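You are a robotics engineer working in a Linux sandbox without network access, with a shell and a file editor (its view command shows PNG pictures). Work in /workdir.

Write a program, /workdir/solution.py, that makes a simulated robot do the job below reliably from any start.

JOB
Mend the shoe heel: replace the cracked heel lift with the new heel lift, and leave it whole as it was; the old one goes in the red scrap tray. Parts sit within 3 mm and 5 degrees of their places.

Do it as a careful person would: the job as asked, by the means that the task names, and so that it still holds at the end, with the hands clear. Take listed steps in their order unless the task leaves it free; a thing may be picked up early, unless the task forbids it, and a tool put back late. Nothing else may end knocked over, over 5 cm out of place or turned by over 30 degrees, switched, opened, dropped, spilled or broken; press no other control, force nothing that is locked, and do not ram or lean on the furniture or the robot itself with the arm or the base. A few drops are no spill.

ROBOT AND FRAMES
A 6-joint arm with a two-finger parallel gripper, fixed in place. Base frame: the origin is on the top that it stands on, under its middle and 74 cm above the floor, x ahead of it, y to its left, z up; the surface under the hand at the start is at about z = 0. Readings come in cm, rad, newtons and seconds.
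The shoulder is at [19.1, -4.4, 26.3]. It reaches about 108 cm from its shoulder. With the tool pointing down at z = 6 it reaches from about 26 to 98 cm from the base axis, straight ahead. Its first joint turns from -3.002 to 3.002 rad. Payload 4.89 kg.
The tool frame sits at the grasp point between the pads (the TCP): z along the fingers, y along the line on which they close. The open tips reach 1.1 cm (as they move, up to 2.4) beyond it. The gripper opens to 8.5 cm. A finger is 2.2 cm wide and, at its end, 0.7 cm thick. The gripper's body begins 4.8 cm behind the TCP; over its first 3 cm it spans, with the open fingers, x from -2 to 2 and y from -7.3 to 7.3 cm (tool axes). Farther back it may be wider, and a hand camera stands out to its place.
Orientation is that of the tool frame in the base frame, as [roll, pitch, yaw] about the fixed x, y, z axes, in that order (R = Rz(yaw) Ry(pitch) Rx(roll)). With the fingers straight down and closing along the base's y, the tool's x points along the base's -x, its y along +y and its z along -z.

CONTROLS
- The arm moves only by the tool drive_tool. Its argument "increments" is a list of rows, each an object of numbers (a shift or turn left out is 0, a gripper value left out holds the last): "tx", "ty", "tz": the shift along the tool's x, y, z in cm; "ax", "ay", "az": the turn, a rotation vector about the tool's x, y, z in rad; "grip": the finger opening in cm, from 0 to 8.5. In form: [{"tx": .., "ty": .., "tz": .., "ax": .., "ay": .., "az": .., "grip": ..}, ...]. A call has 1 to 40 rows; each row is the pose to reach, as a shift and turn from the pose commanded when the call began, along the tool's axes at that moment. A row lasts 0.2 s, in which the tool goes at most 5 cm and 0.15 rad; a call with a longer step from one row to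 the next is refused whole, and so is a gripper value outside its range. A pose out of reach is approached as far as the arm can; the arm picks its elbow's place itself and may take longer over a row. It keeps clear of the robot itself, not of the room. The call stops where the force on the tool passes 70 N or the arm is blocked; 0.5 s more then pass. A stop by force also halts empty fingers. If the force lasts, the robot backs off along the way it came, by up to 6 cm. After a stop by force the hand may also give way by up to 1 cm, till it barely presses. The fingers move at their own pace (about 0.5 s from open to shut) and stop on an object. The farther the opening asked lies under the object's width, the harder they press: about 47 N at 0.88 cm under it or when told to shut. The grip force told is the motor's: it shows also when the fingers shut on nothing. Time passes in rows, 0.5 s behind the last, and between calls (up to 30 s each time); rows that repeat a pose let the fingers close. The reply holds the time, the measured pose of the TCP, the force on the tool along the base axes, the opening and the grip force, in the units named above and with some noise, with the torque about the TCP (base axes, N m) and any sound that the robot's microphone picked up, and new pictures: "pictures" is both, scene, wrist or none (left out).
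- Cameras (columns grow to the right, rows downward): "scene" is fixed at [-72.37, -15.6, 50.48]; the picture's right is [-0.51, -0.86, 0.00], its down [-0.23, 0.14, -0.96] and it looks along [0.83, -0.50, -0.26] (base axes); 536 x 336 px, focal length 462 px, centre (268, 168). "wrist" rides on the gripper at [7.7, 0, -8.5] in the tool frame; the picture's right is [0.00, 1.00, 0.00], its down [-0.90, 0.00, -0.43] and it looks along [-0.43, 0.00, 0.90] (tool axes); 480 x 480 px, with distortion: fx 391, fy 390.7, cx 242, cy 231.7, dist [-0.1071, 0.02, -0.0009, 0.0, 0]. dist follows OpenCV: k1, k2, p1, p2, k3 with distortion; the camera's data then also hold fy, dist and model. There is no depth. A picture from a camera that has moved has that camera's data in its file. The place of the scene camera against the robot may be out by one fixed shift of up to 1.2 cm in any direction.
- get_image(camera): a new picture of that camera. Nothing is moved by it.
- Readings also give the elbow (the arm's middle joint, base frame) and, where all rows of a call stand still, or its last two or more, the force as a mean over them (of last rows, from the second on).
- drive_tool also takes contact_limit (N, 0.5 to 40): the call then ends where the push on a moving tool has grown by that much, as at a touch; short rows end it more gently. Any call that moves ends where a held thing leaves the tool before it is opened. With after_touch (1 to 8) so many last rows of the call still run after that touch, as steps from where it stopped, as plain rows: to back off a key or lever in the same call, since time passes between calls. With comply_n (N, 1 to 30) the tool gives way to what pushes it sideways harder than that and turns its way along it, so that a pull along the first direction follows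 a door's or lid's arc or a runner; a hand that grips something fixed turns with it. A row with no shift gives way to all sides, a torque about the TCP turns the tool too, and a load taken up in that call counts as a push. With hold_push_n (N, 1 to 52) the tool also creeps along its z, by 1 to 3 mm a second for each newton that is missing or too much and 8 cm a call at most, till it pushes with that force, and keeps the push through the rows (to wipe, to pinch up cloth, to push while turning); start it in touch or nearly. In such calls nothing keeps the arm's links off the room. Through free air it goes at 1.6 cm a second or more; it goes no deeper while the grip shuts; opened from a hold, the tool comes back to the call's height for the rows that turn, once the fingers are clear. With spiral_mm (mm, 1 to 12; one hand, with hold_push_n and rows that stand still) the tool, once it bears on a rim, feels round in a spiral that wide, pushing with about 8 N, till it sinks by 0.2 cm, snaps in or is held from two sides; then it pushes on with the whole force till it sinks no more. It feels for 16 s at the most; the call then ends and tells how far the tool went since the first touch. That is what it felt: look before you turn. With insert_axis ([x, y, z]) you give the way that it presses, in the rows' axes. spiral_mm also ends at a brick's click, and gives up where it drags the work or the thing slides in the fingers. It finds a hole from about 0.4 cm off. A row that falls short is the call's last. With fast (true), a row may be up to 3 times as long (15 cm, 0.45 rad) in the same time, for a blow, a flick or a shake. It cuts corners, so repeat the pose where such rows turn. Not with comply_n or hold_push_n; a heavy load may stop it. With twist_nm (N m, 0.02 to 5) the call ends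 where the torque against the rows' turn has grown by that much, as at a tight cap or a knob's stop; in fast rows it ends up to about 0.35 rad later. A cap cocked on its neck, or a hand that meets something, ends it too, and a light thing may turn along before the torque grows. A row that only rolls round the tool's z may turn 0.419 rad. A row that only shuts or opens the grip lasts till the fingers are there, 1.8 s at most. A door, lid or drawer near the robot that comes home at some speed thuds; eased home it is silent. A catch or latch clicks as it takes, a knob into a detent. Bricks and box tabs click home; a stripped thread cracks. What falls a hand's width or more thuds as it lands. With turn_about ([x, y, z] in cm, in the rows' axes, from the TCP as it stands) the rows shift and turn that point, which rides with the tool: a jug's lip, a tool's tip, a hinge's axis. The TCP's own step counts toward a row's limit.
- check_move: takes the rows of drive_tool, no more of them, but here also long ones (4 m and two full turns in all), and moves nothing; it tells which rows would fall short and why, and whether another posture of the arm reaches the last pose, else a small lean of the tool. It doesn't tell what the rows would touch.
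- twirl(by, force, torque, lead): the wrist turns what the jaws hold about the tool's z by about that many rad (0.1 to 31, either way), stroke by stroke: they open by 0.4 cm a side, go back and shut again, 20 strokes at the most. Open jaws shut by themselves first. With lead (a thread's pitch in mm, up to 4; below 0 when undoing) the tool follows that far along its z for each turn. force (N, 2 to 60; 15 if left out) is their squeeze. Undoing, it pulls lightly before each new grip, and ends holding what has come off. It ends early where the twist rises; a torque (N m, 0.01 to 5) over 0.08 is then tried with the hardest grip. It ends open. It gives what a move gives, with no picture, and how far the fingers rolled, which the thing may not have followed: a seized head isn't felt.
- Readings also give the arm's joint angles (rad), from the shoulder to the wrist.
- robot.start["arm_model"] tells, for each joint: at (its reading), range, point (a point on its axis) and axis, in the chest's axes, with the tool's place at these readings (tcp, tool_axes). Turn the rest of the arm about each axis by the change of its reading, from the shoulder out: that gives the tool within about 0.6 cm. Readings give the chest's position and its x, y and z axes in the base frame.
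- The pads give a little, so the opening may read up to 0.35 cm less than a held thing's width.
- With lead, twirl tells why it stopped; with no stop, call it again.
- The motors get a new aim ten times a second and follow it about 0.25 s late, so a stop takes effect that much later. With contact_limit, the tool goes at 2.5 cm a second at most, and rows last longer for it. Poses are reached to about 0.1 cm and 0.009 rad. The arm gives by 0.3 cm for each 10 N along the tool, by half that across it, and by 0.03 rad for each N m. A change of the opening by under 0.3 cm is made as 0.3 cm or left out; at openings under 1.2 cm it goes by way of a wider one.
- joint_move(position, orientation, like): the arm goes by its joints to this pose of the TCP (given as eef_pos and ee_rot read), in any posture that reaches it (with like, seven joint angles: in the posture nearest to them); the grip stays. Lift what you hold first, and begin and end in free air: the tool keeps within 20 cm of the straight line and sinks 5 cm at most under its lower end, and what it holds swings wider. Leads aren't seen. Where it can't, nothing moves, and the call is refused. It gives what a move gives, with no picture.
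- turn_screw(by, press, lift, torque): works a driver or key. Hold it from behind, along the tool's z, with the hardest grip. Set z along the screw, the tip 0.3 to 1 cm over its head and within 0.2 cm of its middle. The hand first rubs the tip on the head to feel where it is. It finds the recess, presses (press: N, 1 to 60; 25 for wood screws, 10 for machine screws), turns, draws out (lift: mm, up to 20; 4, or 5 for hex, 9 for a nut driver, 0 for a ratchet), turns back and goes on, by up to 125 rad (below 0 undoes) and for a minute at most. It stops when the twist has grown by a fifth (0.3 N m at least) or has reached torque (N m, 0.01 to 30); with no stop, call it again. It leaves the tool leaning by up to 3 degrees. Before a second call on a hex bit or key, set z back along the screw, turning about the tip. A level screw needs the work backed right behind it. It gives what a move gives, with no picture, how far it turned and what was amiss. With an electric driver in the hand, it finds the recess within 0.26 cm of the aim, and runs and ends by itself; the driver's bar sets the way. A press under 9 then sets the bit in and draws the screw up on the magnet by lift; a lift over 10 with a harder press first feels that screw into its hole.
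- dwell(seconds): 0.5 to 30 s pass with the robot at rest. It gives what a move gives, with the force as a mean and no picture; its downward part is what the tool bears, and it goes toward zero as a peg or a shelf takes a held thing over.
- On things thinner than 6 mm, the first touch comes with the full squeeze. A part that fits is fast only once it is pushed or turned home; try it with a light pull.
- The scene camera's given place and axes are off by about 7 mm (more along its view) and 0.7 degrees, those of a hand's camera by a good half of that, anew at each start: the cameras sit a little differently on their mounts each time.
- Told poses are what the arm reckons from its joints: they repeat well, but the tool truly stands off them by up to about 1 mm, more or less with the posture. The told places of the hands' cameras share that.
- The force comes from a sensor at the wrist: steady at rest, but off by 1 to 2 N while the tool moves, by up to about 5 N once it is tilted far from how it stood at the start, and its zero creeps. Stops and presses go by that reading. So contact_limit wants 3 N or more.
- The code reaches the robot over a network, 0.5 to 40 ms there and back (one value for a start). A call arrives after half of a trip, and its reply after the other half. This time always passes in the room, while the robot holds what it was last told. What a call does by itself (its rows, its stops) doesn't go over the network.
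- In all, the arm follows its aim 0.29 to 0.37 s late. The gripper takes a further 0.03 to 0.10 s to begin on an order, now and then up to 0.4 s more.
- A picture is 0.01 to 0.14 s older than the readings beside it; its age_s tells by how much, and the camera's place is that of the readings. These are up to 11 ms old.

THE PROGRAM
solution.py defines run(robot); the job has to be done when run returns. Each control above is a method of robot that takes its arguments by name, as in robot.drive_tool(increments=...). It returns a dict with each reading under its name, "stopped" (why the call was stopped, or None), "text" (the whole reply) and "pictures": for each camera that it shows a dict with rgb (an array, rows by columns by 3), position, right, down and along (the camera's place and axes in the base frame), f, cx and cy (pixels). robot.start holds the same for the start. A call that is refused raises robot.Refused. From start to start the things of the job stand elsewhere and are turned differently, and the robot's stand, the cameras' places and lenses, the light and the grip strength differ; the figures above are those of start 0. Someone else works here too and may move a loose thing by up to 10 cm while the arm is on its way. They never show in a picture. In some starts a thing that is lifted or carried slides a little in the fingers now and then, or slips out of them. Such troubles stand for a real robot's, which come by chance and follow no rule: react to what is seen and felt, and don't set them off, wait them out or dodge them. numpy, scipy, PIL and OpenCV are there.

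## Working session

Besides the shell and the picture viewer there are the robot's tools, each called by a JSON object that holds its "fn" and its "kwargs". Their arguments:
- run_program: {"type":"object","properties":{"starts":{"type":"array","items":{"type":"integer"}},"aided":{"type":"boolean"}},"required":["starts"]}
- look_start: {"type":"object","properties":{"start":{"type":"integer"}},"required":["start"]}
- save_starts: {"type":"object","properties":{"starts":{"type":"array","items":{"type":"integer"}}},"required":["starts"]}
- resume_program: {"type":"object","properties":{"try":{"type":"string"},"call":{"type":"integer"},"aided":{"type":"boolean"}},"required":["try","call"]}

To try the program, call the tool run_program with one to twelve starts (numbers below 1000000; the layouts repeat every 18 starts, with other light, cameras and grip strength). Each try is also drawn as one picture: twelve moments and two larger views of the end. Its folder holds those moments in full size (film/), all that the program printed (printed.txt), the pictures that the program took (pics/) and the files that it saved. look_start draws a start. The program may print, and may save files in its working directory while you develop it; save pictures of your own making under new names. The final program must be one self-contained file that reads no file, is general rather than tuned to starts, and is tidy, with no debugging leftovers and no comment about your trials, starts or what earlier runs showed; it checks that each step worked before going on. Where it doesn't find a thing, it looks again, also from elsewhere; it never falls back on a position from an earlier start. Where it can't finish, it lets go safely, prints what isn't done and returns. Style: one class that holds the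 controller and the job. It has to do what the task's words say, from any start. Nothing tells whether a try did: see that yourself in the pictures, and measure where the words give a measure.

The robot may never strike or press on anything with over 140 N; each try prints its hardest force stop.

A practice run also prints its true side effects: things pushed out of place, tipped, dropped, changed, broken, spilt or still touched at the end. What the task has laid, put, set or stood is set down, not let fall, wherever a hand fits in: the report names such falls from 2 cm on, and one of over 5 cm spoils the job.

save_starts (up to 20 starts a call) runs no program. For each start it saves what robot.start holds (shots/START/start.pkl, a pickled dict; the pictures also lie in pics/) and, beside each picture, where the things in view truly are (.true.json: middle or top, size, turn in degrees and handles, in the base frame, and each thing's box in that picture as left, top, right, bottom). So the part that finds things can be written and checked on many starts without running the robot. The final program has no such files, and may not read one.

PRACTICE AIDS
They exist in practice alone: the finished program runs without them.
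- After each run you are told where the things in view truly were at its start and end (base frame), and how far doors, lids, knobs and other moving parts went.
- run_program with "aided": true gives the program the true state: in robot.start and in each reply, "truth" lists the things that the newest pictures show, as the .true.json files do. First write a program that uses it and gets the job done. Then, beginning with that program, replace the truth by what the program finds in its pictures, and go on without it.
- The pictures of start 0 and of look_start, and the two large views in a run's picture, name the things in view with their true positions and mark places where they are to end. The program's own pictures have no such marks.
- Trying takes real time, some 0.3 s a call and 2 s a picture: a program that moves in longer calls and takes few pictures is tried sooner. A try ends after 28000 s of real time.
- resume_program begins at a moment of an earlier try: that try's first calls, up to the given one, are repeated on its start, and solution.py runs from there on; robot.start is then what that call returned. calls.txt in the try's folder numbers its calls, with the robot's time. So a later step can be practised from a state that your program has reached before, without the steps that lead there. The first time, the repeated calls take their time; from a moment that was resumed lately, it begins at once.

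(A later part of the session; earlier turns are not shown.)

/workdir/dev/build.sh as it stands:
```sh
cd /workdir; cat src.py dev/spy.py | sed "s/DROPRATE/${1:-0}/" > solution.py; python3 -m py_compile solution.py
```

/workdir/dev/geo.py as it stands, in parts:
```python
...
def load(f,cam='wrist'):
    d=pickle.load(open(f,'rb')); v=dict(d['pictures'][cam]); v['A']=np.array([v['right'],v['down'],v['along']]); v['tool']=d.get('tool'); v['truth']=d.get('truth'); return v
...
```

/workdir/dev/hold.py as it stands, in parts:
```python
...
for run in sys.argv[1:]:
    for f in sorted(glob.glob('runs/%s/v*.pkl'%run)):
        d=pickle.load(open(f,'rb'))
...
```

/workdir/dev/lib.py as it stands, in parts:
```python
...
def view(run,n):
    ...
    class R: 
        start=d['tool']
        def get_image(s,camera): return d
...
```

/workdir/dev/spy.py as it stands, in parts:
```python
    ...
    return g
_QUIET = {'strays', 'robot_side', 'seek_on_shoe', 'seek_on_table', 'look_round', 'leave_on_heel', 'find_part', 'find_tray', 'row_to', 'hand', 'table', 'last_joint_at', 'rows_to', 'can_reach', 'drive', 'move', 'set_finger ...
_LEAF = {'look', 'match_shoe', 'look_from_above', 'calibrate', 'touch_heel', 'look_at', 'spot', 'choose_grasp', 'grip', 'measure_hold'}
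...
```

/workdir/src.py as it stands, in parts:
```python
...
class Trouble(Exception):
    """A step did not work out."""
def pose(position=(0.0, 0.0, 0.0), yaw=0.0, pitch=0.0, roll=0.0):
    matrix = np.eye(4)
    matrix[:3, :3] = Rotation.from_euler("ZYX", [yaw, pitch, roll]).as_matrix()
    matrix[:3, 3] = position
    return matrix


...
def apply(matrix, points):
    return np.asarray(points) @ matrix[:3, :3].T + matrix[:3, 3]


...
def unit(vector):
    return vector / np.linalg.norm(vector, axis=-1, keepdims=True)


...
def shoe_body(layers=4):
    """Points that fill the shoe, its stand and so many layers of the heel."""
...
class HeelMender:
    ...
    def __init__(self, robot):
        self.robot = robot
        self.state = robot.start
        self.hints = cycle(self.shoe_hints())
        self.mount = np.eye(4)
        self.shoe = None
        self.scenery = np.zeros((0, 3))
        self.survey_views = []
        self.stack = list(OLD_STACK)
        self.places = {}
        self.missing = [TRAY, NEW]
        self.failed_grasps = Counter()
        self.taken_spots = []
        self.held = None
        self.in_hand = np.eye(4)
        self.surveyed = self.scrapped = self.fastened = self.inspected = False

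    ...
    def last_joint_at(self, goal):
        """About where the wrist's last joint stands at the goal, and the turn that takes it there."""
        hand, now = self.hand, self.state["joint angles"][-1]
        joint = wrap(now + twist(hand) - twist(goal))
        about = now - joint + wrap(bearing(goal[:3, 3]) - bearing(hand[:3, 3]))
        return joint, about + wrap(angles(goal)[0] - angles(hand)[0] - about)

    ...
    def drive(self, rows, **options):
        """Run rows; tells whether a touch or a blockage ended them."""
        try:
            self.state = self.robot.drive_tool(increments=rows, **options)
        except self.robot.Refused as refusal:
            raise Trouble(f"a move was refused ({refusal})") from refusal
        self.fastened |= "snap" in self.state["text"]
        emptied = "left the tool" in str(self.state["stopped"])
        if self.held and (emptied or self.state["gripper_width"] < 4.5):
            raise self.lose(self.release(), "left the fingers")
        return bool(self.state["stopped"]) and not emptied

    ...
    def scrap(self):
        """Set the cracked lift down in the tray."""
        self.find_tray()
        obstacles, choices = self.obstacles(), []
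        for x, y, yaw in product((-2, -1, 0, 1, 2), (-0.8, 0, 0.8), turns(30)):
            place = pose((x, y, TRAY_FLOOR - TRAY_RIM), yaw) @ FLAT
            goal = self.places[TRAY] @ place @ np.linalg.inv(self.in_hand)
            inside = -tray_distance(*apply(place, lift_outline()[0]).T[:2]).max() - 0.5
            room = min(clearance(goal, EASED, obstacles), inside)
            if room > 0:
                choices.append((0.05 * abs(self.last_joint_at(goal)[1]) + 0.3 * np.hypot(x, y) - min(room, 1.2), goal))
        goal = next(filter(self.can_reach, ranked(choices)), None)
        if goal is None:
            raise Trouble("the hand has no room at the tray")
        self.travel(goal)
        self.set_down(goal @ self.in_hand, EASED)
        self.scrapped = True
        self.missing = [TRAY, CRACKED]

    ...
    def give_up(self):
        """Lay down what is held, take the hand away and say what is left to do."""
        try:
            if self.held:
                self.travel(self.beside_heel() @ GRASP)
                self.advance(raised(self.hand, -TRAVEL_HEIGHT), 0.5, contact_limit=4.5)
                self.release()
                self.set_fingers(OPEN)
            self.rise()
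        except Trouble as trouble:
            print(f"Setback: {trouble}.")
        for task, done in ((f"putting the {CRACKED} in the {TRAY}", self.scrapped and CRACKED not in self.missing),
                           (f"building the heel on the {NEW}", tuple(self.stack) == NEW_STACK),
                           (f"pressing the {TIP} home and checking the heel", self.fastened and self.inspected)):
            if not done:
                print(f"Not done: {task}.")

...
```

```bash
cd /workdir; python3 - <<'E'
s=open('src.py').read()
def rep(a,b,n=1):
    global s
    assert s.count(a)==n,(a,s.count(a))
    s=s.replace(a,b)
rep('''        try:
            self.state = self.robot.drive_tool(increments=rows, **options)
        except self.robot.Refused as refusal:
            raise Trouble(f"a move was refused ({refusal})") from refusal
''','''        self.state = self.robot.drive_tool(increments=rows, **options)
''')
rep('''        self.state = robot.start
''','''        self.state = robot.start
        self.troubles = (Trouble, robot.Refused, ValueError, cv2.error)
''')
rep("except Trouble as trouble:","except self.troubles as trouble:",2)
rep("0.05 * abs(self.last_joint_at(goal)[1]) + 0.3 * np.hypot(x, y)","0.05 * abs(self.last_joint_at(goal)[1]) + 0.6 * np.hypot(x, y)")
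open('src.py','w').write(s)
d=open('dev/spy.py').read()
d=d.replace("_QUIET = {","_QUIET = {'way_out', ")
open('dev/spy.py','w').write(d)
l=open('dev/lib.py').read()
l=l.replace("start=d['tool']","start=d['tool']; Refused=RuntimeError")
open('dev/lib.py','w').write(l)
E
sh dev/build.sh 0.3; cat dev/sum.sh; awk 'length>120' src.py
```

```text
for r in "$@"; do echo "== $r $(tail -1 runs/$r/log.txt | cut -c1-10)"; grep -E "RAISED|heard: [^ps]|spiral|force stop|passed" runs/$r/log.txt | awk '{k=$0; sub(/^ *[0-9]+ +[0-9]+ +[a-z_]+ /,"",k); if(k!=p) print; p=k}' | cut -c1-170; done
```

{"fn": "run_program", "kwargs": {"starts": [49,52,54,55,56,57], "aided": true}}

```text
start 49: the program ran to its end; ended at 499 s after 263 calls; force stops 0; side effects: none; picture: runs/022_start49/film.png
truly, at the start (base frame, cm): new heel lift middle [55.6, 12.5, 0.5], turned -121.0 degrees; pale heel lift middle [75.9, 25.9, 13.3], turned 0.0 degrees; dark heel lift middle [75.9, 25.9, 14.3], turned 0.0 degrees; black rubber heel tip middle [75.9, 25.9, 15.3], turned 0.0 degrees; cracked heel lift middle [75.9, 25.9, 12.3], turned 0.0 degrees; heel scrap top [75.2, 14.1, 0.4], turned -17.0 degrees
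truly, at the end (base frame, cm): new heel lift middle [75.9, 25.9, 12.3], turned 0.0 degrees; pale heel lift middle [75.9, 25.9, 13.3], turned 0.0 degrees; dark heel lift middle [75.9, 25.9, 14.3], turned 0.0 degrees; black rubber heel tip middle [75.9, 25.9, 15.3], turned 0.0 degrees; cracked heel lift middle [75.2, 14.0, 0.9], turned 72.0 degrees; heel scrap top [75.2, 14.1, 0.4], turned -17.0 degrees; red scrap tray middle [75.2, 14.1, 1.2], turned -17.0 degrees; leaflet middle [71.7, 47.5, 13.3], turned 14.0 degrees; letter o type middle [42.7, 16.3, 2.0], turned 0.0 degrees; letter e type middle [42.7, 21.7, 2.0], turned 0.0 degrees
Setback: the pale heel lift did not go on the pins.
Setback: the pale heel lift left the fingers.
The heel is mended and the cracked lift lies in the scrap tray.

start 52: the program ran to its end; ended at 462 s after 272 calls; force stops 0; side effects: none; picture: runs/022_start52/film.png
truly, at the start (base frame, cm): new heel lift middle [63.8, -27.1, 14.5], turned 35.0 degrees; pale heel lift middle [70.7, -50.8, 27.3], turned -135.0 degrees; dark heel lift middle [70.7, -50.8, 28.3], turned -135.0 degrees; black rubber heel tip middle [70.7, -50.8, 29.3], turned -135.0 degrees; cracked heel lift middle [70.7, -50.8, 26.3], turned -135.0 degrees; heel scrap top [64.6, -42.3, 14.4], turned 33.0 degrees
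truly, at the end (base frame, cm): new heel lift middle [70.7, -50.7, 26.3], turned -135.0 degrees; pale heel lift middle [70.7, -50.8, 27.3], turned -135.0 degrees; dark heel lift middle [70.7, -50.8, 28.3], turned -135.0 degrees; black rubber heel tip middle [70.7, -50.8, 29.3], turned -135.0 degrees; cracked heel lift middle [64.5, -42.3, 14.9], turned -57.0 degrees; heel scrap top [64.6, -42.3, 14.4], turned 33.0 degrees; red scrap tray middle [64.6, -42.3, 15.2], turned 33.0 degrees; leaflet middle [84.6, -68.6, 27.3], turned -147.0 degrees; letter o type middle [87.4, -20.5, 16.0], turned -135.0 degrees; letter e type middle [91.2, -24.3, 16.0], turned -135.0 degrees; letter s type middle [95.0, -28.1, 16.0], turned -135.0 degrees
Setback: the rubber heel tip left the fingers.
Setback: the dark heel lift left the fingers.
Setback: the new heel lift left the fingers.
The heel is mended and the cracked lift lies in the scrap tray.

start 54: the program ran to its end; ended at 1379 s after 1982 calls; force stops 8, the hardest at 94 N; side effects: heel leaflet is still touched; picture: runs/022_start54/film.png
truly, at the start (base frame, cm): new heel lift middle [23.6, -54.1, 0.5], turned 148.0 degrees; pale heel lift middle [30.9, -60.9, 13.3], turned -90.0 degrees; dark heel lift middle [30.9, -60.9, 14.3], turned -90.0 degrees; black rubber heel tip middle [30.9, -60.9, 15.3], turned -90.0 degrees; cracked heel lift middle [30.9, -60.9, 12.3], turned -90.0 degrees; heel scrap top [20.4, -78.0, 0.4], turned -90.0 degrees; letter l type middle [37.5, -22.3, 2.0], turned -90.0 degrees; letter s type middle [32.1, -27.7, 2.0], turned -90.0 degrees; leaflet middle [51.5, -60.3, 13.3], turned -74.0 degrees; blank type space middle [32.1, -22.3, 1.8], turned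 -90.0 degrees; type board middle [29.4, -25.0, 0.6], turned -90.0 degrees
truly, at the end (base frame, cm): new heel lift middle [23.8, -53.7, 0.5], turned 145.0 degrees; pale heel lift middle [30.9, -60.9, 13.3], turned -90.0 degrees; dark heel lift middle [15.1, -56.8, 2.5], turned -143.0 degrees; black rubber heel tip middle [28.9, -44.9, 0.5], turned -91.0 degrees; cracked heel lift middle [30.9, -60.9, 12.3], turned -90.0 degrees; heel scrap top [20.4, -78.0, 0.4], turned -90.0 degrees; leaflet middle [62.4, -60.5, 14.6], turned -90.0 degrees; heel cement jar middle [61.9, -102.0, 5.0], turned -110.0 degrees
Setback: the rubber heel tip left the fingers.
Setback: the dark heel lift left the fingers.
Setback: something was in the hand's way.
Setback: something was in the hand's way.
Setback: something was in the hand's way.
Setback: the dark heel lift could not be gripped where it lay.
Setback: something was in the hand's way.
Setback: something was in the hand's way.
Setback: something was in the hand's way.
Setback: something was in the hand's way.
Setback: something was in the hand's way.
Not done: putting the cracked heel lift in the scrap tray.
Not done: building the heel on the new heel lift.
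Not done: pressing the rubber heel tip home and checking the heel.

start 55: the program ran to its end; ended at 313 s after 200 calls; force stops 0; side effects: none; picture: runs/022_start55/film.png
truly, at the start (base frame, cm): new heel lift middle [80.1, -30.2, 14.5], turned -119.0 degrees; pale heel lift middle [70.7, -43.7, 27.3], turned -135.0 degrees; dark heel lift middle [70.7, -43.7, 28.3], turned -135.0 degrees; black rubber heel tip middle [70.7, -43.7, 29.3], turned -135.0 degrees; cracked heel lift middle [70.7, -43.7, 26.3], turned -135.0 degrees; heel scrap top [51.2, -48.4, 14.4], turned -135.0 degrees; red scrap tray middle [51.2, -48.4, 15.2], turned -135.0 degrees
truly, at the end (base frame, cm): new heel lift middle [80.1, -30.2, 14.5], turned -119.0 degrees; pale heel lift middle [71.2, -52.0, 15.3], turned -34.0 degrees; dark heel lift middle [67.9, -29.5, 14.5], turned -135.0 degrees; black rubber heel tip middle [60.3, -36.4, 14.5], turned -133.0 degrees; cracked heel lift middle [70.7, -43.6, 26.3], turned -133.0 degrees; heel scrap top [51.2, -48.4, 14.4], turned -135.0 degrees; leaflet middle [77.7, -63.4, 27.3], turned -133.0 degrees; red scrap tray middle [51.2, -48.4, 15.2], turned -135.0 degrees; letter s type middle [95.0, -21.1, 16.0], turned -135.0 degrees; letter e type middle [91.2, -17.2, 16.0], turned -135.0 degrees; letter o type middle [87.4, -13.4, 16.0], turned -135.0 degrees
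Setback: the rubber heel tip left the fingers.
Setback: the pale heel lift left the fingers.
Setback: the pale heel lift could not be gripped where it lay.
Setback: the pale heel lift could not be gripped where it lay.
Setback: the pale heel lift could not be gripped where it lay.
Setback: the pale heel lift could not be gripped where it lay.
Setback: the pale heel lift could not be gripped where it lay.
Setback: the pale heel lift could not be gripped where it lay.
Setback: the pale heel lift could not be gripped where it lay.
Setback: the pale heel lift could not be gripped where it lay.
Not done: putting the cracked heel lift in the scrap tray.
Not done: building the heel on the new heel lift.
Not done: pressing the rubber heel tip home and checking the heel.

start 56: the program ran to its end; ended at 541 s after 303 calls; force stops 0; side effects: none; picture: runs/022_start56/film.png
truly, at the start (base frame, cm): new heel lift middle [46.1, -35.2, 0.5], turned 81.0 degrees; pale heel lift middle [64.9, -28.3, 13.3], turned -45.0 degrees; dark heel lift middle [64.9, -28.3, 14.3], turned -45.0 degrees; black rubber heel tip middle [64.9, -28.3, 15.3], turned -45.0 degrees; cracked heel lift middle [64.9, -28.3, 12.3], turned -45.0 degrees; heel scrap top [69.6, -47.8, 0.4], turned -45.0 degrees
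truly, at the end (base frame, cm): new heel lift middle [64.9, -28.3, 12.3], turned -45.0 degrees; pale heel lift middle [64.9, -28.3, 13.3], turned -45.0 degrees; dark heel lift middle [64.9, -28.3, 14.3], turned -45.0 degrees; black rubber heel tip middle [64.9, -28.3, 15.3], turned -45.0 degrees; cracked heel lift middle [69.6, -47.7, 0.9], turned -45.0 degrees; heel scrap top [69.6, -47.8, 0.4], turned -45.0 degrees; red scrap tray middle [69.6, -47.8, 1.2], turned -45.0 degrees; leaflet middle [78.1, -8.6, 13.3], turned -40.0 degrees; sole oil bottle middle [118.0, -46.0, 8.5], turned -42.0 degrees
Setback: the dark heel lift left the fingers.
Setback: the cracked heel lift left the fingers.
Setback: the cracked heel lift could not be gripped where it lay.
Setback: the dark heel lift left the fingers.
The heel is mended and the cracked lift lies in the scrap tray.

start 57: the program ran to its end; ended at 1774 s after 2501 calls; force stops 0; side effects: none; picture: runs/022_start57/film.png
truly, at the start (base frame, cm): new heel lift middle [19.9, -46.0, 0.5], turned -168.0 degrees; pale heel lift middle [30.9, -60.9, 13.3], turned -90.0 degrees; dark heel lift middle [30.9, -60.9, 14.3], turned -90.0 degrees; black rubber heel tip middle [30.9, -60.9, 15.3], turned -90.0 degrees; cracked heel lift middle [30.9, -60.9, 12.3], turned -90.0 degrees; heel scrap top [20.4, -78.0, 0.4], turned -90.0 degrees
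truly, at the end (base frame, cm): new heel lift middle [30.9, -60.9, 12.3], turned -90.0 degrees; pale heel lift middle [30.9, -60.9, 13.3], turned -90.0 degrees; dark heel lift middle [30.9, -60.9, 14.3], turned -90.0 degrees; black rubber heel tip middle [30.9, -60.9, 15.4], turned -89.0 degrees; cracked heel lift middle [20.4, -78.1, 0.9], turned 1.0 degrees; heel scrap top [20.4, -78.0, 0.4], turned -90.0 degrees; leaflet middle [54.0, -64.8, 13.3], turned -89.0 degrees; red scrap tray middle [20.4, -78.0, 1.2], turned -90.0 degrees; letter s type middle [32.1, -27.7, 2.0], turned -90.0 degrees; letter e type middle [26.7, -27.7, 2.0], turned -90.0 degrees; letter o type middle [21.3, -27.7, 2.0], turned -90.0 degrees; type board middle [29.4, -25.0, 0.6], turned -90.0 degrees; blank type space middle [32.1, -22.3, 1.8], turned -90.0 degrees; letter d type middle [26.7, -22.3, 2.0], turned -90.0 degrees; letter l type middle [37.5, -22.3, 2.0], turned -90.0 degrees; letter m type middle [21.3, -22.3, 2.0], turned -90.0 degrees
Setback: the rubber heel tip left the fingers.
Setback: the dark heel lift left the fingers.
Setback: the pale heel lift left the fingers.
Setback: the pale heel lift left the fingers.
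Setback: the cracked heel lift left the fingers.
Setback: the new heel lift is not where it was.
Setback: the pale heel lift left the fingers.
Setback: the rubber heel tip left the fingers.
Setback: no free spot was found on the table.
Setback: the rubber heel tip left the fingers.
Setback: the rubber heel tip left the fingers.
Setback: no free spot was found on the table.
Setback: the rubber heel tip left the fingers.
Setback: the rubber heel tip left the fingers.
Setback: the rubber heel tip left the fingers.
Setback: no free spot was found on the table.
Setback: the rubber heel tip left the fingers.
Not done: building the heel on the new heel lift.
Not done: pressing the rubber heel tip home and checking the heel.
```

View /workdir/runs/022_start54/film.png

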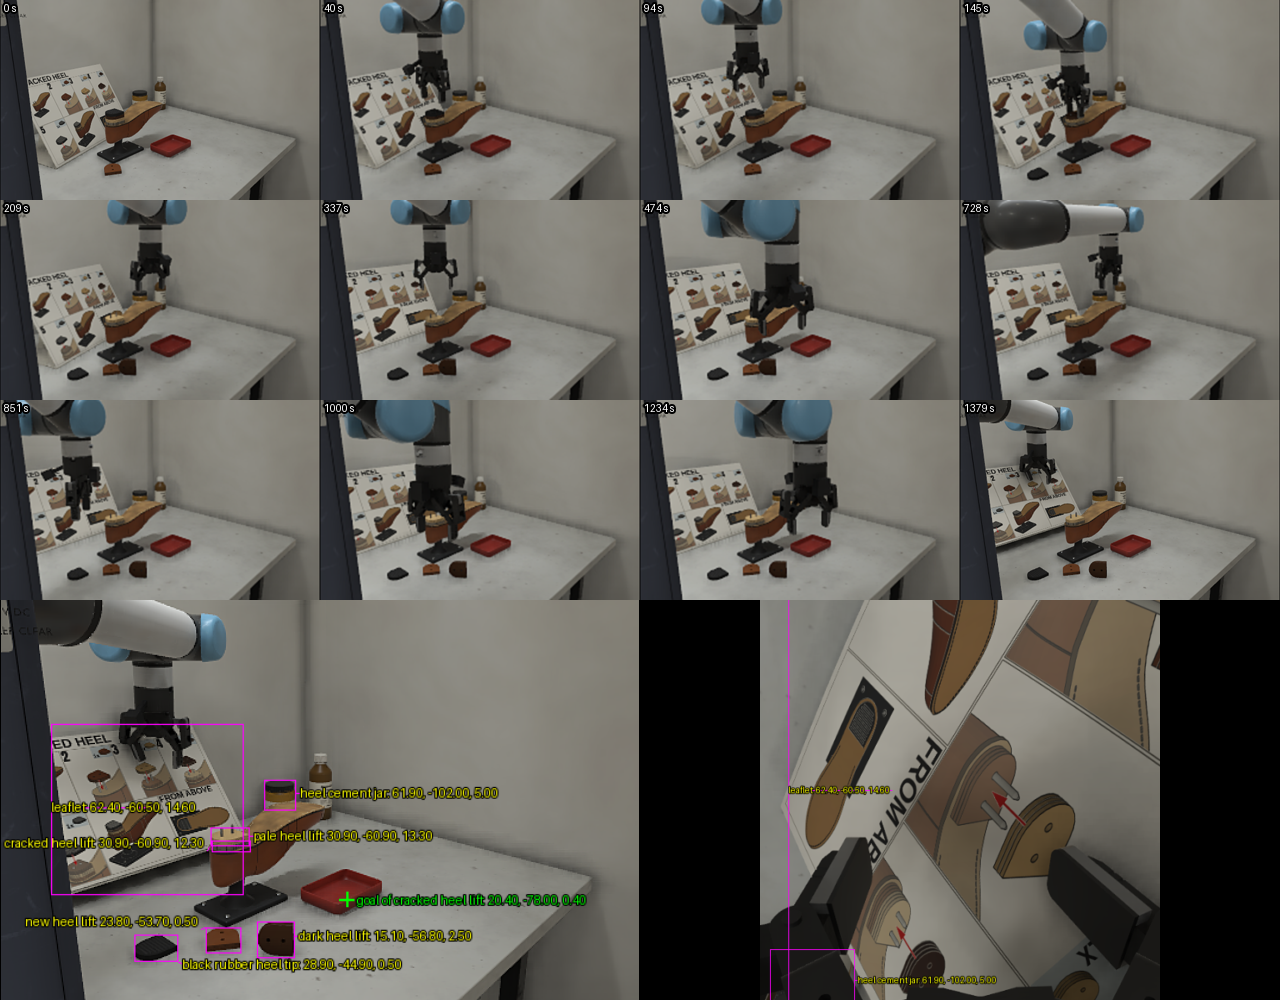

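```bash
cd /workdir; grep -vE "colour|look_at|spot\(" runs/022_start54/log.txt | awk '$1>40' | head -90 | cut -c1-230
```

```text
 46    66   examine(new heel lift, (view40, view43, view46), [ 23.48 -54.13   0.95])
 46    66    rest (view40, view43, view46) -> (1.00, S[-6.78 -7.34 0.96|-121.9 0.0 0.0])
 46    66   examine -> (1.00, S[-6.78 -7.34 0.96|-121.9 0.0 0.0]) 
 46    66  sight -> (1.00, S[-6.78 -7.34 0.96|-121.9 0.0 0.0]) (2.1s)
 46    66 place S[-6.78 -7.34 1.00|-121.9 0.0 0.0] ['cracked heel lift', 'pale heel lift', 'dark heel lift', 'rubber heel tip']
 46    66 take_off()
 51    79  grip(rubber heel tip, S[-0.00 -0.00 15.80|0.0 0.0 0.0]) -> None 
 51    79  in_hand B[-0.73 0.00 -1.36|0.0 0.2 0.0] hand S[0.73 0.01 17.17|-0.1 -0.2 0.3]
 53    79  INJECTED DROP rubber heel tip S[0.73 0.01 17.17|-0.1 -0.2 0.3] row 10 of 13
 54    85 take_off RAISED Trouble('the rubber heel tip left the fingers')
 54    85 locate(rubber heel tip)
 56    88  sight(rubber heel tip)
 59    90      TRUTH black rubber heel tip S[-0.04 0.05 15.94|-0.7 -0.0 0.0] tilt 0
 65   101   examine(rubber heel tip, (view59, view62, view65), [ 30.84 -62.94  14.75])
 65   101    rest (view59, view62, view65) -> (0.76, S[0.06 0.01 15.91|-0.9 0.0 0.0])
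 65   101   examine -> (0.76, S[0.06 0.01 15.91|-0.9 0.0 0.0]) (2.6s)
 65   101  sight -> (0.76, S[0.06 0.01 15.91|-0.9 0.0 0.0]) (2.8s)
 65   101 place None ['cracked heel lift', 'pale heel lift', 'dark heel lift', 'rubber heel tip']
 65   101 take_off()
 70   113  grip(rubber heel tip, S[-0.00 -0.00 15.80|0.0 0.0 0.0]) -> None 
 70   113  in_hand B[-0.66 0.00 -1.41|0.0 0.0 0.0] hand S[0.66 0.04 17.22|0.1 -0.0 0.0]
 72   118  park()
 76   120      TRUE IN HAND B[-0.65 0.09 -1.26|-0.8 -0.0 -0.0] tilt 0
 76   120   set_down(S[-16.00 -2.00 1.00|-0.0 -0.0 0.0], 6.60)
 78   132       * drive_tool S[-15.32 -2.03 2.26|0.1 -0.0 -0.0] F [-0.8, -0.1, 0.0] w 5.0 37.2 ['stopped in row 16: the force on the tool changed by as much as was ask']
 80   137 take_off()
 83   140     TRUTH black rubber heel tip S[-16.03 -2.04 1.04|-0.7 -0.0 0.0] tilt 0
 85   145  grip(dark heel lift, S[-0.00 -0.00 14.80|0.0 0.0 0.0]) -> None 
 85   145  in_hand B[-0.69 0.00 -1.41|0.0 0.0 0.0] hand S[0.69 -0.01 16.21|-0.3 -0.0 0.0]
 87   148  park()
 91   148   INJECTED DROP dark heel lift S[0.69 -0.04 20.47|-0.3 -0.0 0.0] row 2 of 7
 92   153  park RAISED Trouble('the dark heel lift left the fingers')
 92   153 take_off RAISED Trouble('the dark heel lift left the fingers')
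 92   153 locate(dark heel lift)
 93   154  sight(dark heel lift)
 96   156      TRUTH new heel lift S[-7.20 -7.09 1.04|-124.7 0.0 0.0] tilt 0
 96   156      TRUTH dark heel lift S[-5.17 -12.48 3.04|-52.7 -0.0 0.0] tilt 90
105   170   examine(dark heel lift, (view99, view102, view105), [  7.4  -75.82   0.96])
105   170   examine -> (0.00, None) 
117   182   examine(dark heel lift, (view111, view114, view117), [ 17.22 -54.29   0.95])
117   182    rest (view111, view114, view117) -> (0.36, S[-5.28 -12.77 2.87|134.2 0.0 0.0])
117   182   examine -> (0.36, S[-5.28 -12.77 2.87|134.2 0.0 0.0]) (5.6s)
126   199   examine(dark heel lift, (view120, view123, view126), [ 30.84 -62.94  14.75])
126   199   examine -> (0.00, None) 
135   209   examine(dark heel lift, (view129, view132, view135), [ 30.78 -73.94  14.75])
135   209   examine -> (0.00, None) 
150   225   examine(dark heel lift, (view144, view147, view150), [ 13.97 -83.39   0.95])
150   225   examine -> (0.00, None) 
268   237   examine(dark heel lift, (view178, view222, view268), [ -7.75 -40.46   0.95])
268   237   examine -> (0.00, None) 
280   252   examine(dark heel lift, (view274, view277, view280), [ 15.65 -54.56   0.95])
280   252    rest (view274, view277, view280) -> (0.39, S[-5.51 -13.29 3.16|-39.3 15.2 -8.5])
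280   252   examine -> (0.39, S[-5.51 -13.29 3.16|-39.3 15.2 -8.5]) (7.8s)
398   273   examine(dark heel lift, (view314, view350, view398), [  26.17 -100.17    0.96])
398   273   examine -> (0.00, None) 
402   277   PATH CLEARANCE 1.6 S[-9.22 2.47 20.50|59.8 -0.0 -0.1] S[11.22 29.74 20.50|59.8 -0.0 -0.0]
407   283      * drive_tool S[8.41 30.24 21.10|34.2 -1.1 2.0] F [-3.2, 1.8, 5.6] w 8.32 1.4 ['stopped in row 7: the force on the tool passed its limit at 73 N (the ']
407   283  sight RAISED Trouble("something was in the hand's way")
407   283 locate RAISED Trouble("something was in the hand's way")
407   283 locate(dark heel lift)
408   285  sight(dark heel lift)
422   307   examine(dark heel lift, (view415, view418, view422), [ 17.   -80.56   0.96])
422   307   examine -> (0.00, None) 
434   320   examine(dark heel lift, (view428, view431, view434), [ 17.4  -54.17   0.95])
434   320    rest (view428, view431, view434) -> (0.45, S[-3.75 -11.25 0.93|-45.8 -0.0 0.0])
434   320   examine -> (0.45, S[-3.75 -11.25 0.93|-45.8 -0.0 0.0]) (5.2s)
443   337   examine(dark heel lift, (view437, view440, view443), [ 30.84 -62.94  14.75])
443   337   examine -> (0.00, None) 
452   347   examine(dark heel lift, (view446, view449, view452), [ 30.78 -73.94  14.75])
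452   347   examine -> (0.00, None) 
464   359   examine(dark heel lift, (view458, view461, view464), [ 38.27 -53.91   0.95])
464   359   examine -> (0.00, None) 
476   372   examine(dark heel lift, (view470, view473, view476), [ 15.5  -56.83   0.96])
476   372    rest (view470, view473, view476) -> (0.49, S[-4.78 -11.63 2.62|125.3 24.8 77.4])
476   372   examine -> (0.49, S[-4.78 -11.63 2.62|125.3 24.8 77.4]) (5.4s)
606   388   examine(dark heel lift, (view510, view557, view606), [-10.97 -43.32   0.95])
606   388   examine -> (0.00, None) 
618   403   examine(dark heel lift, (view612, view615, view618), [ 15.79 -54.03   0.95])
618   403    rest (view612, view615, view618) -> (0.44, S[-3.99 -11.42 1.40|-40.9 12.0 2.8])
618   403   examine -> (0.44, S[-3.99 -11.42 1.40|-40.9 12.0 2.8]) (5.3s)
730   421   examine(dark heel lift, (view652, view684, view730), [  23.8  -100.6     0.95])
730   421   examine -> (0.00, None) 
734   425   PATH CLEARANCE 1.6 S[-9.75 2.95 20.50|53.7 -0.1 -0.2] S[11.91 29.26 20.50|53.7 -0.0 -0.0]
739   431      * drive_tool S[9.33 30.66 21.49|27.0 -1.8 3.9] F [-1.9, -0.6, 0.4] w 8.32 1.8 ['stopped in row 7: the force on the tool passed its limit at 94 N (the ']
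739   431  sight RAISED Trouble("something was in the hand's way")
739   431 locate RAISED Trouble("something was in the hand's way")
739   431 locate(dark heel lift)
740   433  sight(dark heel lift)
753   453   examine(dark heel lift, (view747, view750, view753), [ 14.59 -79.91   0.96])
753   453   examine -> (0.00, None) 
```

View /workdir/runs/022_start55/film.png

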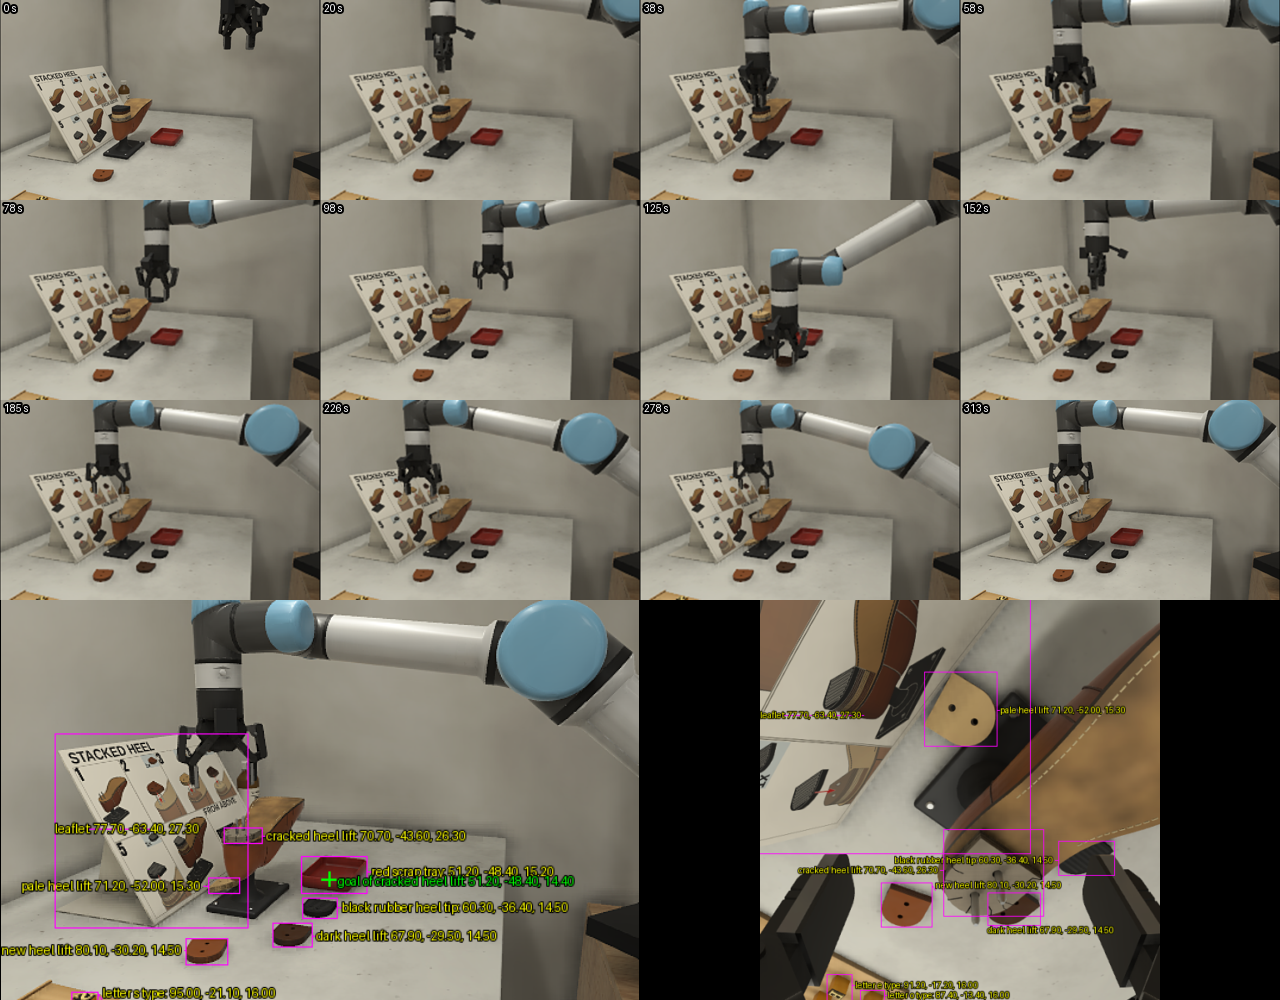

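```bash
cd /workdir; grep -vE "colour|look_at|spot\(|examine|sight" runs/022_start55/log.txt | awk '$1>105' | head -34 | cut -c1-200; echo; grep -E "INJ|RAISED|TRUTH|set_down|PATH|turn_over|tread" runs/022_start57/log.txt | awk '$1>300' | cut -c1-150 | head -70
```

```text
124   194    rest (view118, view121, view124) -> (0.77, S[5.53 6.33 1.67|100.3 14.0 3.3])
124   194 place S[5.53 6.33 1.67|100.3 14.0 3.3] ['cracked heel lift']
124   194 pick_up(pale heel lift)
124   194  choose_grasp(pale heel lift) -> None 
124   194  drag(pale heel lift)
124   194 pick_up RAISED Trouble('the pale heel lift could not be gripped where it lay')
124   194 locate(pale heel lift)
135   211    rest (view128, view132, view135) -> (0.78, S[5.55 6.44 1.69|102.2 23.1 6.4])
135   211 place S[5.55 6.44 1.69|102.2 23.1 6.4] ['cracked heel lift']
135   211 pick_up(pale heel lift)
135   211  choose_grasp(pale heel lift) -> None 
135   211  drag(pale heel lift)
135   211 pick_up RAISED Trouble('the pale heel lift could not be gripped where it lay')
135   211 locate(pale heel lift)
146   228    rest (view139, view143, view146) -> (0.81, S[5.56 6.31 1.64|100.7 11.0 5.1])
146   228 place S[5.56 6.31 1.64|100.7 11.0 5.1] ['cracked heel lift']
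146   228 pick_up(pale heel lift)
146   228  choose_grasp(pale heel lift) -> None 
146   228  drag(pale heel lift)
146   228 pick_up RAISED Trouble('the pale heel lift could not be gripped where it lay')
146   228 locate(pale heel lift)
157   246    rest (view150, view154, view157) -> (0.78, S[5.52 6.21 1.71|99.8 -0.0 0.0])
157   246 place S[5.52 6.21 1.71|99.8 -0.0 0.0] ['cracked heel lift']
157   246 pick_up(pale heel lift)
157   246  choose_grasp(pale heel lift) -> None 
157   246  drag(pale heel lift)
157   246 pick_up RAISED Trouble('the pale heel lift could not be gripped where it lay')
157   246 locate(pale heel lift)
167   264    rest (view161, view164, view167) -> (0.82, S[5.50 6.36 1.65|100.7 17.9 1.8])
167   264 place S[5.50 6.36 1.65|100.7 17.9 1.8] ['cracked heel lift']
167   264 pick_up(pale heel lift)
167   264  choose_grasp(pale heel lift) -> None 
167   264  drag(pale heel lift)
167   264 pick_up RAISED Trouble('the pale heel lift could not be gripped where it lay')

324   578     TRUTH black rubber heel tip S[-4.17 -12.00 1.03|46.1 -0.0 -0.0] tilt 180
324   578  set_down(S[-18.00 -18.00 1.00|0.0 -0.0 -0.0], 6.60)
333   605       TRUTH pale heel lift S[-17.87 -18.02 1.03|0.1 -0.0 -0.0] tilt 180
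344   629      TRUTH pale heel lift S[0.01 0.00 13.84|0.1 -0.0 -0.0] tilt 180
360   661      TRUTH dark heel lift S[0.01 0.00 14.84|0.1 -0.0 -0.0] tilt 0
370   682  tread False
370   682  turn_over()
377   685    set_down(S[-4.00 -12.00 1.00|-45.0 -0.0 0.0], 6.60)
386   721       TRUTH black rubber heel tip S[-3.87 -12.00 1.03|-44.9 -0.0 0.0] tilt 180
397   731    INJECTED DROP rubber heel tip S[-19.23 3.31 20.44|135.0 50.1 -0.1] row 13 of 40
398   737   park RAISED Trouble('the rubber heel tip left the fingers')
398   737  turn_over RAISED Trouble('the rubber heel tip left the fingers')
398   737 put_on RAISED Trouble('the rubber heel tip left the fingers')
402   741      TRUTH black rubber heel tip S[-19.88 -4.12 1.03|129.1 0.0 -0.0] tilt 180
463   850  tread False
463   850  turn_over()
490   855    set_down(S[-18.00 -18.00 1.00|-90.0 -0.0 0.0], 6.60)
499   890       TRUTH black rubber heel tip S[-17.87 -18.02 1.03|-89.9 -0.0 0.0] tilt 180
710   900   park RAISED Trouble('no free spot was found on the table')
710   900  turn_over RAISED Trouble('no free spot was found on the table')
710   900 put_on RAISED Trouble('no free spot was found on the table')
716   908  set_down(S[-12.00 -2.00 1.00|-45.0 -0.0 0.0], 6.60)
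726   945       TRUTH black rubber heel tip S[-11.98 -2.01 1.03|-43.9 -0.0 0.0] tilt 180
731   955  tread False
731   955  turn_over()
738   958    set_down(S[-12.00 -2.00 1.00|-45.0 -0.0 0.0], 6.60)
747   994       TRUTH black rubber heel tip S[-11.98 -2.01 1.03|-44.9 -0.0 0.0] tilt 180
758  1004    INJECTED DROP rubber heel tip S[-27.25 13.42 20.49|134.4 50.3 -0.1] row 3 of 16
759  1008   park RAISED Trouble('the rubber heel tip left the fingers')
759  1008  turn_over RAISED Trouble('the rubber heel tip left the fingers')
759  1008 put_on RAISED Trouble('the rubber heel tip left the fingers')
763  1011      TRUTH black rubber heel tip S[-17.19 0.09 1.03|-66.9 -0.0 0.0] tilt 180
779  1042  tread False
779  1042  turn_over()
786  1042    INJECTED DROP rubber heel tip S[0.75 -8.92 20.45|0.1 0.1 -0.3] row 2 of 9
787  1046   park RAISED Trouble('the rubber heel tip left the fingers')
787  1046  turn_over RAISED Trouble('the rubber heel tip left the fingers')
787  1046 put_on RAISED Trouble('the rubber heel tip left the fingers')
791  1049      TRUTH black rubber heel tip S[0.02 -7.00 1.64|17.1 -0.0 -0.0] tilt 166
812  1085  set_down(S[-12.00 4.00 1.00|0.0 -0.0 -0.0], 6.60)
821  1113       TRUTH black rubber heel tip S[-11.99 4.49 1.03|-1.9 -0.0 -0.0] tilt 180
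826  1124  tread False
826  1124  turn_over()
830  1127    set_down(S[-12.00 4.00 1.00|0.0 -0.0 -0.0], 6.60)
839  1162       TRUTH black rubber heel tip S[-11.99 3.99 1.03|0.1 -0.0 -0.0] tilt 180
1573  1172   park RAISED Trouble('no free spot was found on the table')
1573  1172  turn_over RAISED Trouble('no free spot was found on the table')
1573  1172 put_on RAISED Trouble('no free spot was found on the table')
1578  1191  set_down(S[-12.00 -2.00 1.00|-45.0 -0.0 0.0], 6.60)
1588  1229       TRUTH black rubber heel tip S[-12.08 -2.01 1.03|-44.9 -0.0 0.0] tilt 180
1593  1239  tread False
1593  1239  turn_over()
1600  1242    set_down(S[-12.00 -2.00 1.00|-45.0 -0.0 0.0], 6.60)
1609  1277       TRUTH black rubber heel tip S[-11.98 -2.11 1.03|-44.9 -0.0 0.0] tilt 180
1620  1291    set_down(S[-12.00 -4.00 2.60|-17.3 90.0 27.7], 6.60)
1629  1328       TRUTH black rubber heel tip S[-12.38 -3.61 3.13|135.1 0.0 -0.0] tilt 90
1637  1344    set_down(S[-12.00 -2.00 1.00|-45.0 -0.0 0.0], 6.60)
1639  1344     INJECTED DROP rubber heel tip S[-27.31 13.24 20.53|135.5 49.7 0.3] row 16 of 40
1640  1351    set_down RAISED Trouble('the rubber heel tip left the fingers')
1640  1351   park RAISED Trouble('the rubber heel tip left the fingers')
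1640  1351  turn_over RAISED Trouble('the rubber heel tip left the fingers')
1640  1351 put_on RAISED Trouble('the rubber heel tip left the fingers')
1645  1358      TRUTH black rubber heel tip S[-26.60 10.48 1.03|172.1 0.0 0.0] tilt 180
1664  1398  tread False
1664  1398  turn_over()
1671  1398    INJECTED DROP rubber heel tip S[0.79 -8.92 20.55|0.5 -0.1 -0.3] row 5 of 9
1672  1403   park RAISED Trouble('the rubber heel tip left the fingers')
1672  1403  turn_over RAISED Trouble('the rubber heel tip left the fingers')
1672  1403 put_on RAISED Trouble('the rubber heel tip left the fingers')
1676  1406      TRUTH black rubber heel tip S[-0.57 -13.50 1.04|-29.9 -0.0 0.0] tilt 180
```

```bash
cd /workdir; cat > /tmp/a.py <<'E'
import sys,glob,os; sys.path.insert(0,'dev')
from lib import *
import matplotlib; matplotlib.use('Agg'); import matplotlib.pyplot as plt
E
python3 /tmp/a.py; ls runs | grep -E "^01[0-9]|^02" | tr '\n' ' '; python3 - <<'E'
import pickle,glob
for f in sorted(glob.glob('/workdir/runs/022_start54/v*.pkl'))[:9]:
    d=pickle.load(open(f,'rb'))
    print([t for t in d['truth'] if 'leaflet' in t['name']])
E
cat dev/drops.py
```

```text
010_start0 010_start1 011_start0 011_start1 011_start2 011_start3 011_start4 011_start5 012_start0 012_start1 012_start3 012_start4 012_start5 012_start6 012_start7 012_start8 013_start10 013_start11 013_start12 013_start13 013_start14 013_start9 014_start10 014_start15 014_start16 014_start17 014_start2 014_start9 015_start10 016_start18 016_start19 016_start20 016_start21 016_start22 016_start23 016_start24 016_start29 016_start31 016_start34 017_start36 017_start37 017_start49 017_start51 018_start37 018_start49 019_start37 020_start38 020_start49 020_start51 021_start45 021_start46 021_start47 021_start48 021_start49 021_start50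 022_start49 022_start52 022_start54 022_start55 022_start56 022_start57 []
[{'name': 'leaflet', 'centre': [51.5, -60.3, 13.3], 'size': [42.0, 19.3, 26.5], 'yaw': -74.0, 'tilt': 0, 'foot_top_z': [0.0, 26.5]}]
[{'name': 'leaflet', 'centre': [51.5, -60.3, 13.3], 'size': [42.0, 19.3, 26.5], 'yaw': -74.0, 'tilt': 0, 'foot_top_z': [0.0, 26.5]}]
[{'name': 'leaflet', 'centre': [51.5, -60.3, 13.3], 'size': [42.0, 19.3, 26.5], 'yaw': -74.0, 'tilt': 0, 'foot_top_z': [0.0, 26.5]}]
[{'name': 'leaflet', 'centre': [51.5, -60.3, 13.3], 'size': [42.0, 19.3, 26.5], 'yaw': -74.0, 'tilt': 0, 'foot_top_z': [0.0, 26.5]}]
[{'name': 'leaflet', 'centre': [51.5, -60.3, 13.3], 'size': [42.0, 19.3, 26.5], 'yaw': -74.0, 'tilt': 0, 'foot_top_z': [0.0, 26.5]}]
[{'name': 'leaflet', 'centre': [51.5, -60.3, 13.3], 'size': [42.0, 19.3, 26.5], 'yaw': -74.0, 'tilt': 0, 'foot_top_z': [0.0, 26.5]}]
[{'name': 'leaflet', 'centre': [51.5, -60.3, 13.3], 'size': [42.0, 19.3, 26.5], 'yaw': -74.0, 'tilt': 0, 'foot_top_z': [0.0, 26.5]}]
[{'name': 'leaflet', 'centre': [51.5, -60.3, 13.3], 'size': [42.0, 19.3, 26.5], 'yaw': -74.0, 'tilt': 0, 'foot_top_z': [0.0, 26.5]}]
import sys,re
for r in sys.argv[1:]:
    L=open('runs/%s/log.txt'%r).read().split('\n'); print('==',r,L[-2][:10])
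    prev=None
    for i,l in enumerate(L):
        m=re.search(r'RAISED Trouble\((.*)\)$',l)
        if not m or (prev==(l[:4],m[1])): continue
        prev=(l[:4],m[1]); t=m[1].strip('\'"')
        line=l[:4]+t
        part=re.search(r'(rubber heel tip|\w+ heel lift)',t)
        if part and ('left the' in t or 'no room' in t or 'not where' in t):
            for k in L[i:]:
                if 'TRUTH' in k and part[1] in k and '->' not in line: line+=' -> '+k[k.index('S['):]
                if re.search(r'^\s*\d+\s+\d+ place ',k): line+=' => '+k[k.index('place')+6:].split(" ['")[0].split(' []')[0]; break
                if 'not found' in k: break
        print(line.replace(' heel lift','').replace('left the fingers','fell').replace('rubber heel ',''))Traceback (most recent call last):
  File "/tmp/a.py", line 3, in <module>
    import matplotlib; matplotlib.use('Agg'); import matplotlib.pyplot as plt
    ^^^^^^^^^^^^^^^^^
ModuleNotFoundError: No module named 'matplotlib'
```

```bash
cd /workdir; cat > dev/maps.py <<'E'
import sys,glob,os,pickle; sys.path.insert(0,'dev')
from lib import *
seen={}
for r in sorted(os.listdir('runs'),reverse=True):
    if not r[:3].isdigit() or int(r[:3])<13 or '_start' not in r: continue
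    lay=int(r.split('start')[1])%18
    if lay in seen: continue
    fs=sorted(glob.glob('runs/%s/v*.pkl'%r))
    things={}; job=None
    for f in fs[:16]:
        d=pickle.load(open(f,'rb'))
        for t in d['truth'] or []:
            if 'centre' in t: things.setdefault(t['name'],t)
        job=d['job']
    if job is None or 'scenery' not in job or job['shoe'] is None: continue
    seen[lay]=(r,things,job)
pickle.dump(seen,open('dev/layouts.pkl','wb'))
K=2.6; tiles=[]
for lay in sorted(seen):
    r,things,job=seen[lay]; inv=np.linalg.inv(job['shoe'])
    im=np.full((300,300,3),255,np.uint8)
    P=lambda p:(int(130+K*p[0]),int(160-K*p[1]))
    for n,t in things.items():
        if 'type' in n and 'board' not in n: continue
        m=inv@pose(t['centre'],np.radians(t['yaw'])); a,b=np.array(t['size'][:2])/2
        c=apply(m,[(a,b,0),(-a,b,0),(-a,-b,0),(a,-b,0)])
        cv2.polylines(im,[np.int32([P(q) for q in c])],True,(0,0,255) if t['size'][2]>9 else (150,150,150),1)
    for p in apply(inv,job['scenery']) if len(job['scenery']) else []:
        cv2.circle(im,P(p),1,(0,160,0) if p[2]<16 else (255,0,0),-1)
    for p in shoe_body()[::5]: cv2.circle(im,P(p),1,(0,80,140),-1)
    rb=inv[:3,3]; cv2.arrowedLine(im,P((0,0)),P(unit(rb[:2])*45),(0,0,0),1,tipLength=0.05)
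    cv2.putText(im,'%d d=%.0f'%(lay,np.linalg.norm(rb[:2])),(3,14),0,0.5,(0,0,0)); cv2.rectangle(im,(0,0),(299,299),(0,0,0))
    tiles.append(im)
while len(tiles)%6: tiles.append(np.full((300,300,3),255,np.uint8))
cv2.imwrite('view/maps.png',np.vstack([np.hstack(tiles[i:i+6]) for i in range(0,len(tiles),6)]))
print(sorted(seen), sorted({(n,tuple(t['size'])) for r,th,j in seen.values() for n,t in th.items() if t['size'][2]>3}))
E
python3 dev/maps.py
```

```text
[0, 1, 2, 3, 4, 5, 6, 9, 10, 11, 12, 13, 14, 15, 16, 17] [('leaflet', (42.0, 19.3, 26.5)), ('sole oil bottle', (6.0, 6.0, 17.0))]
```

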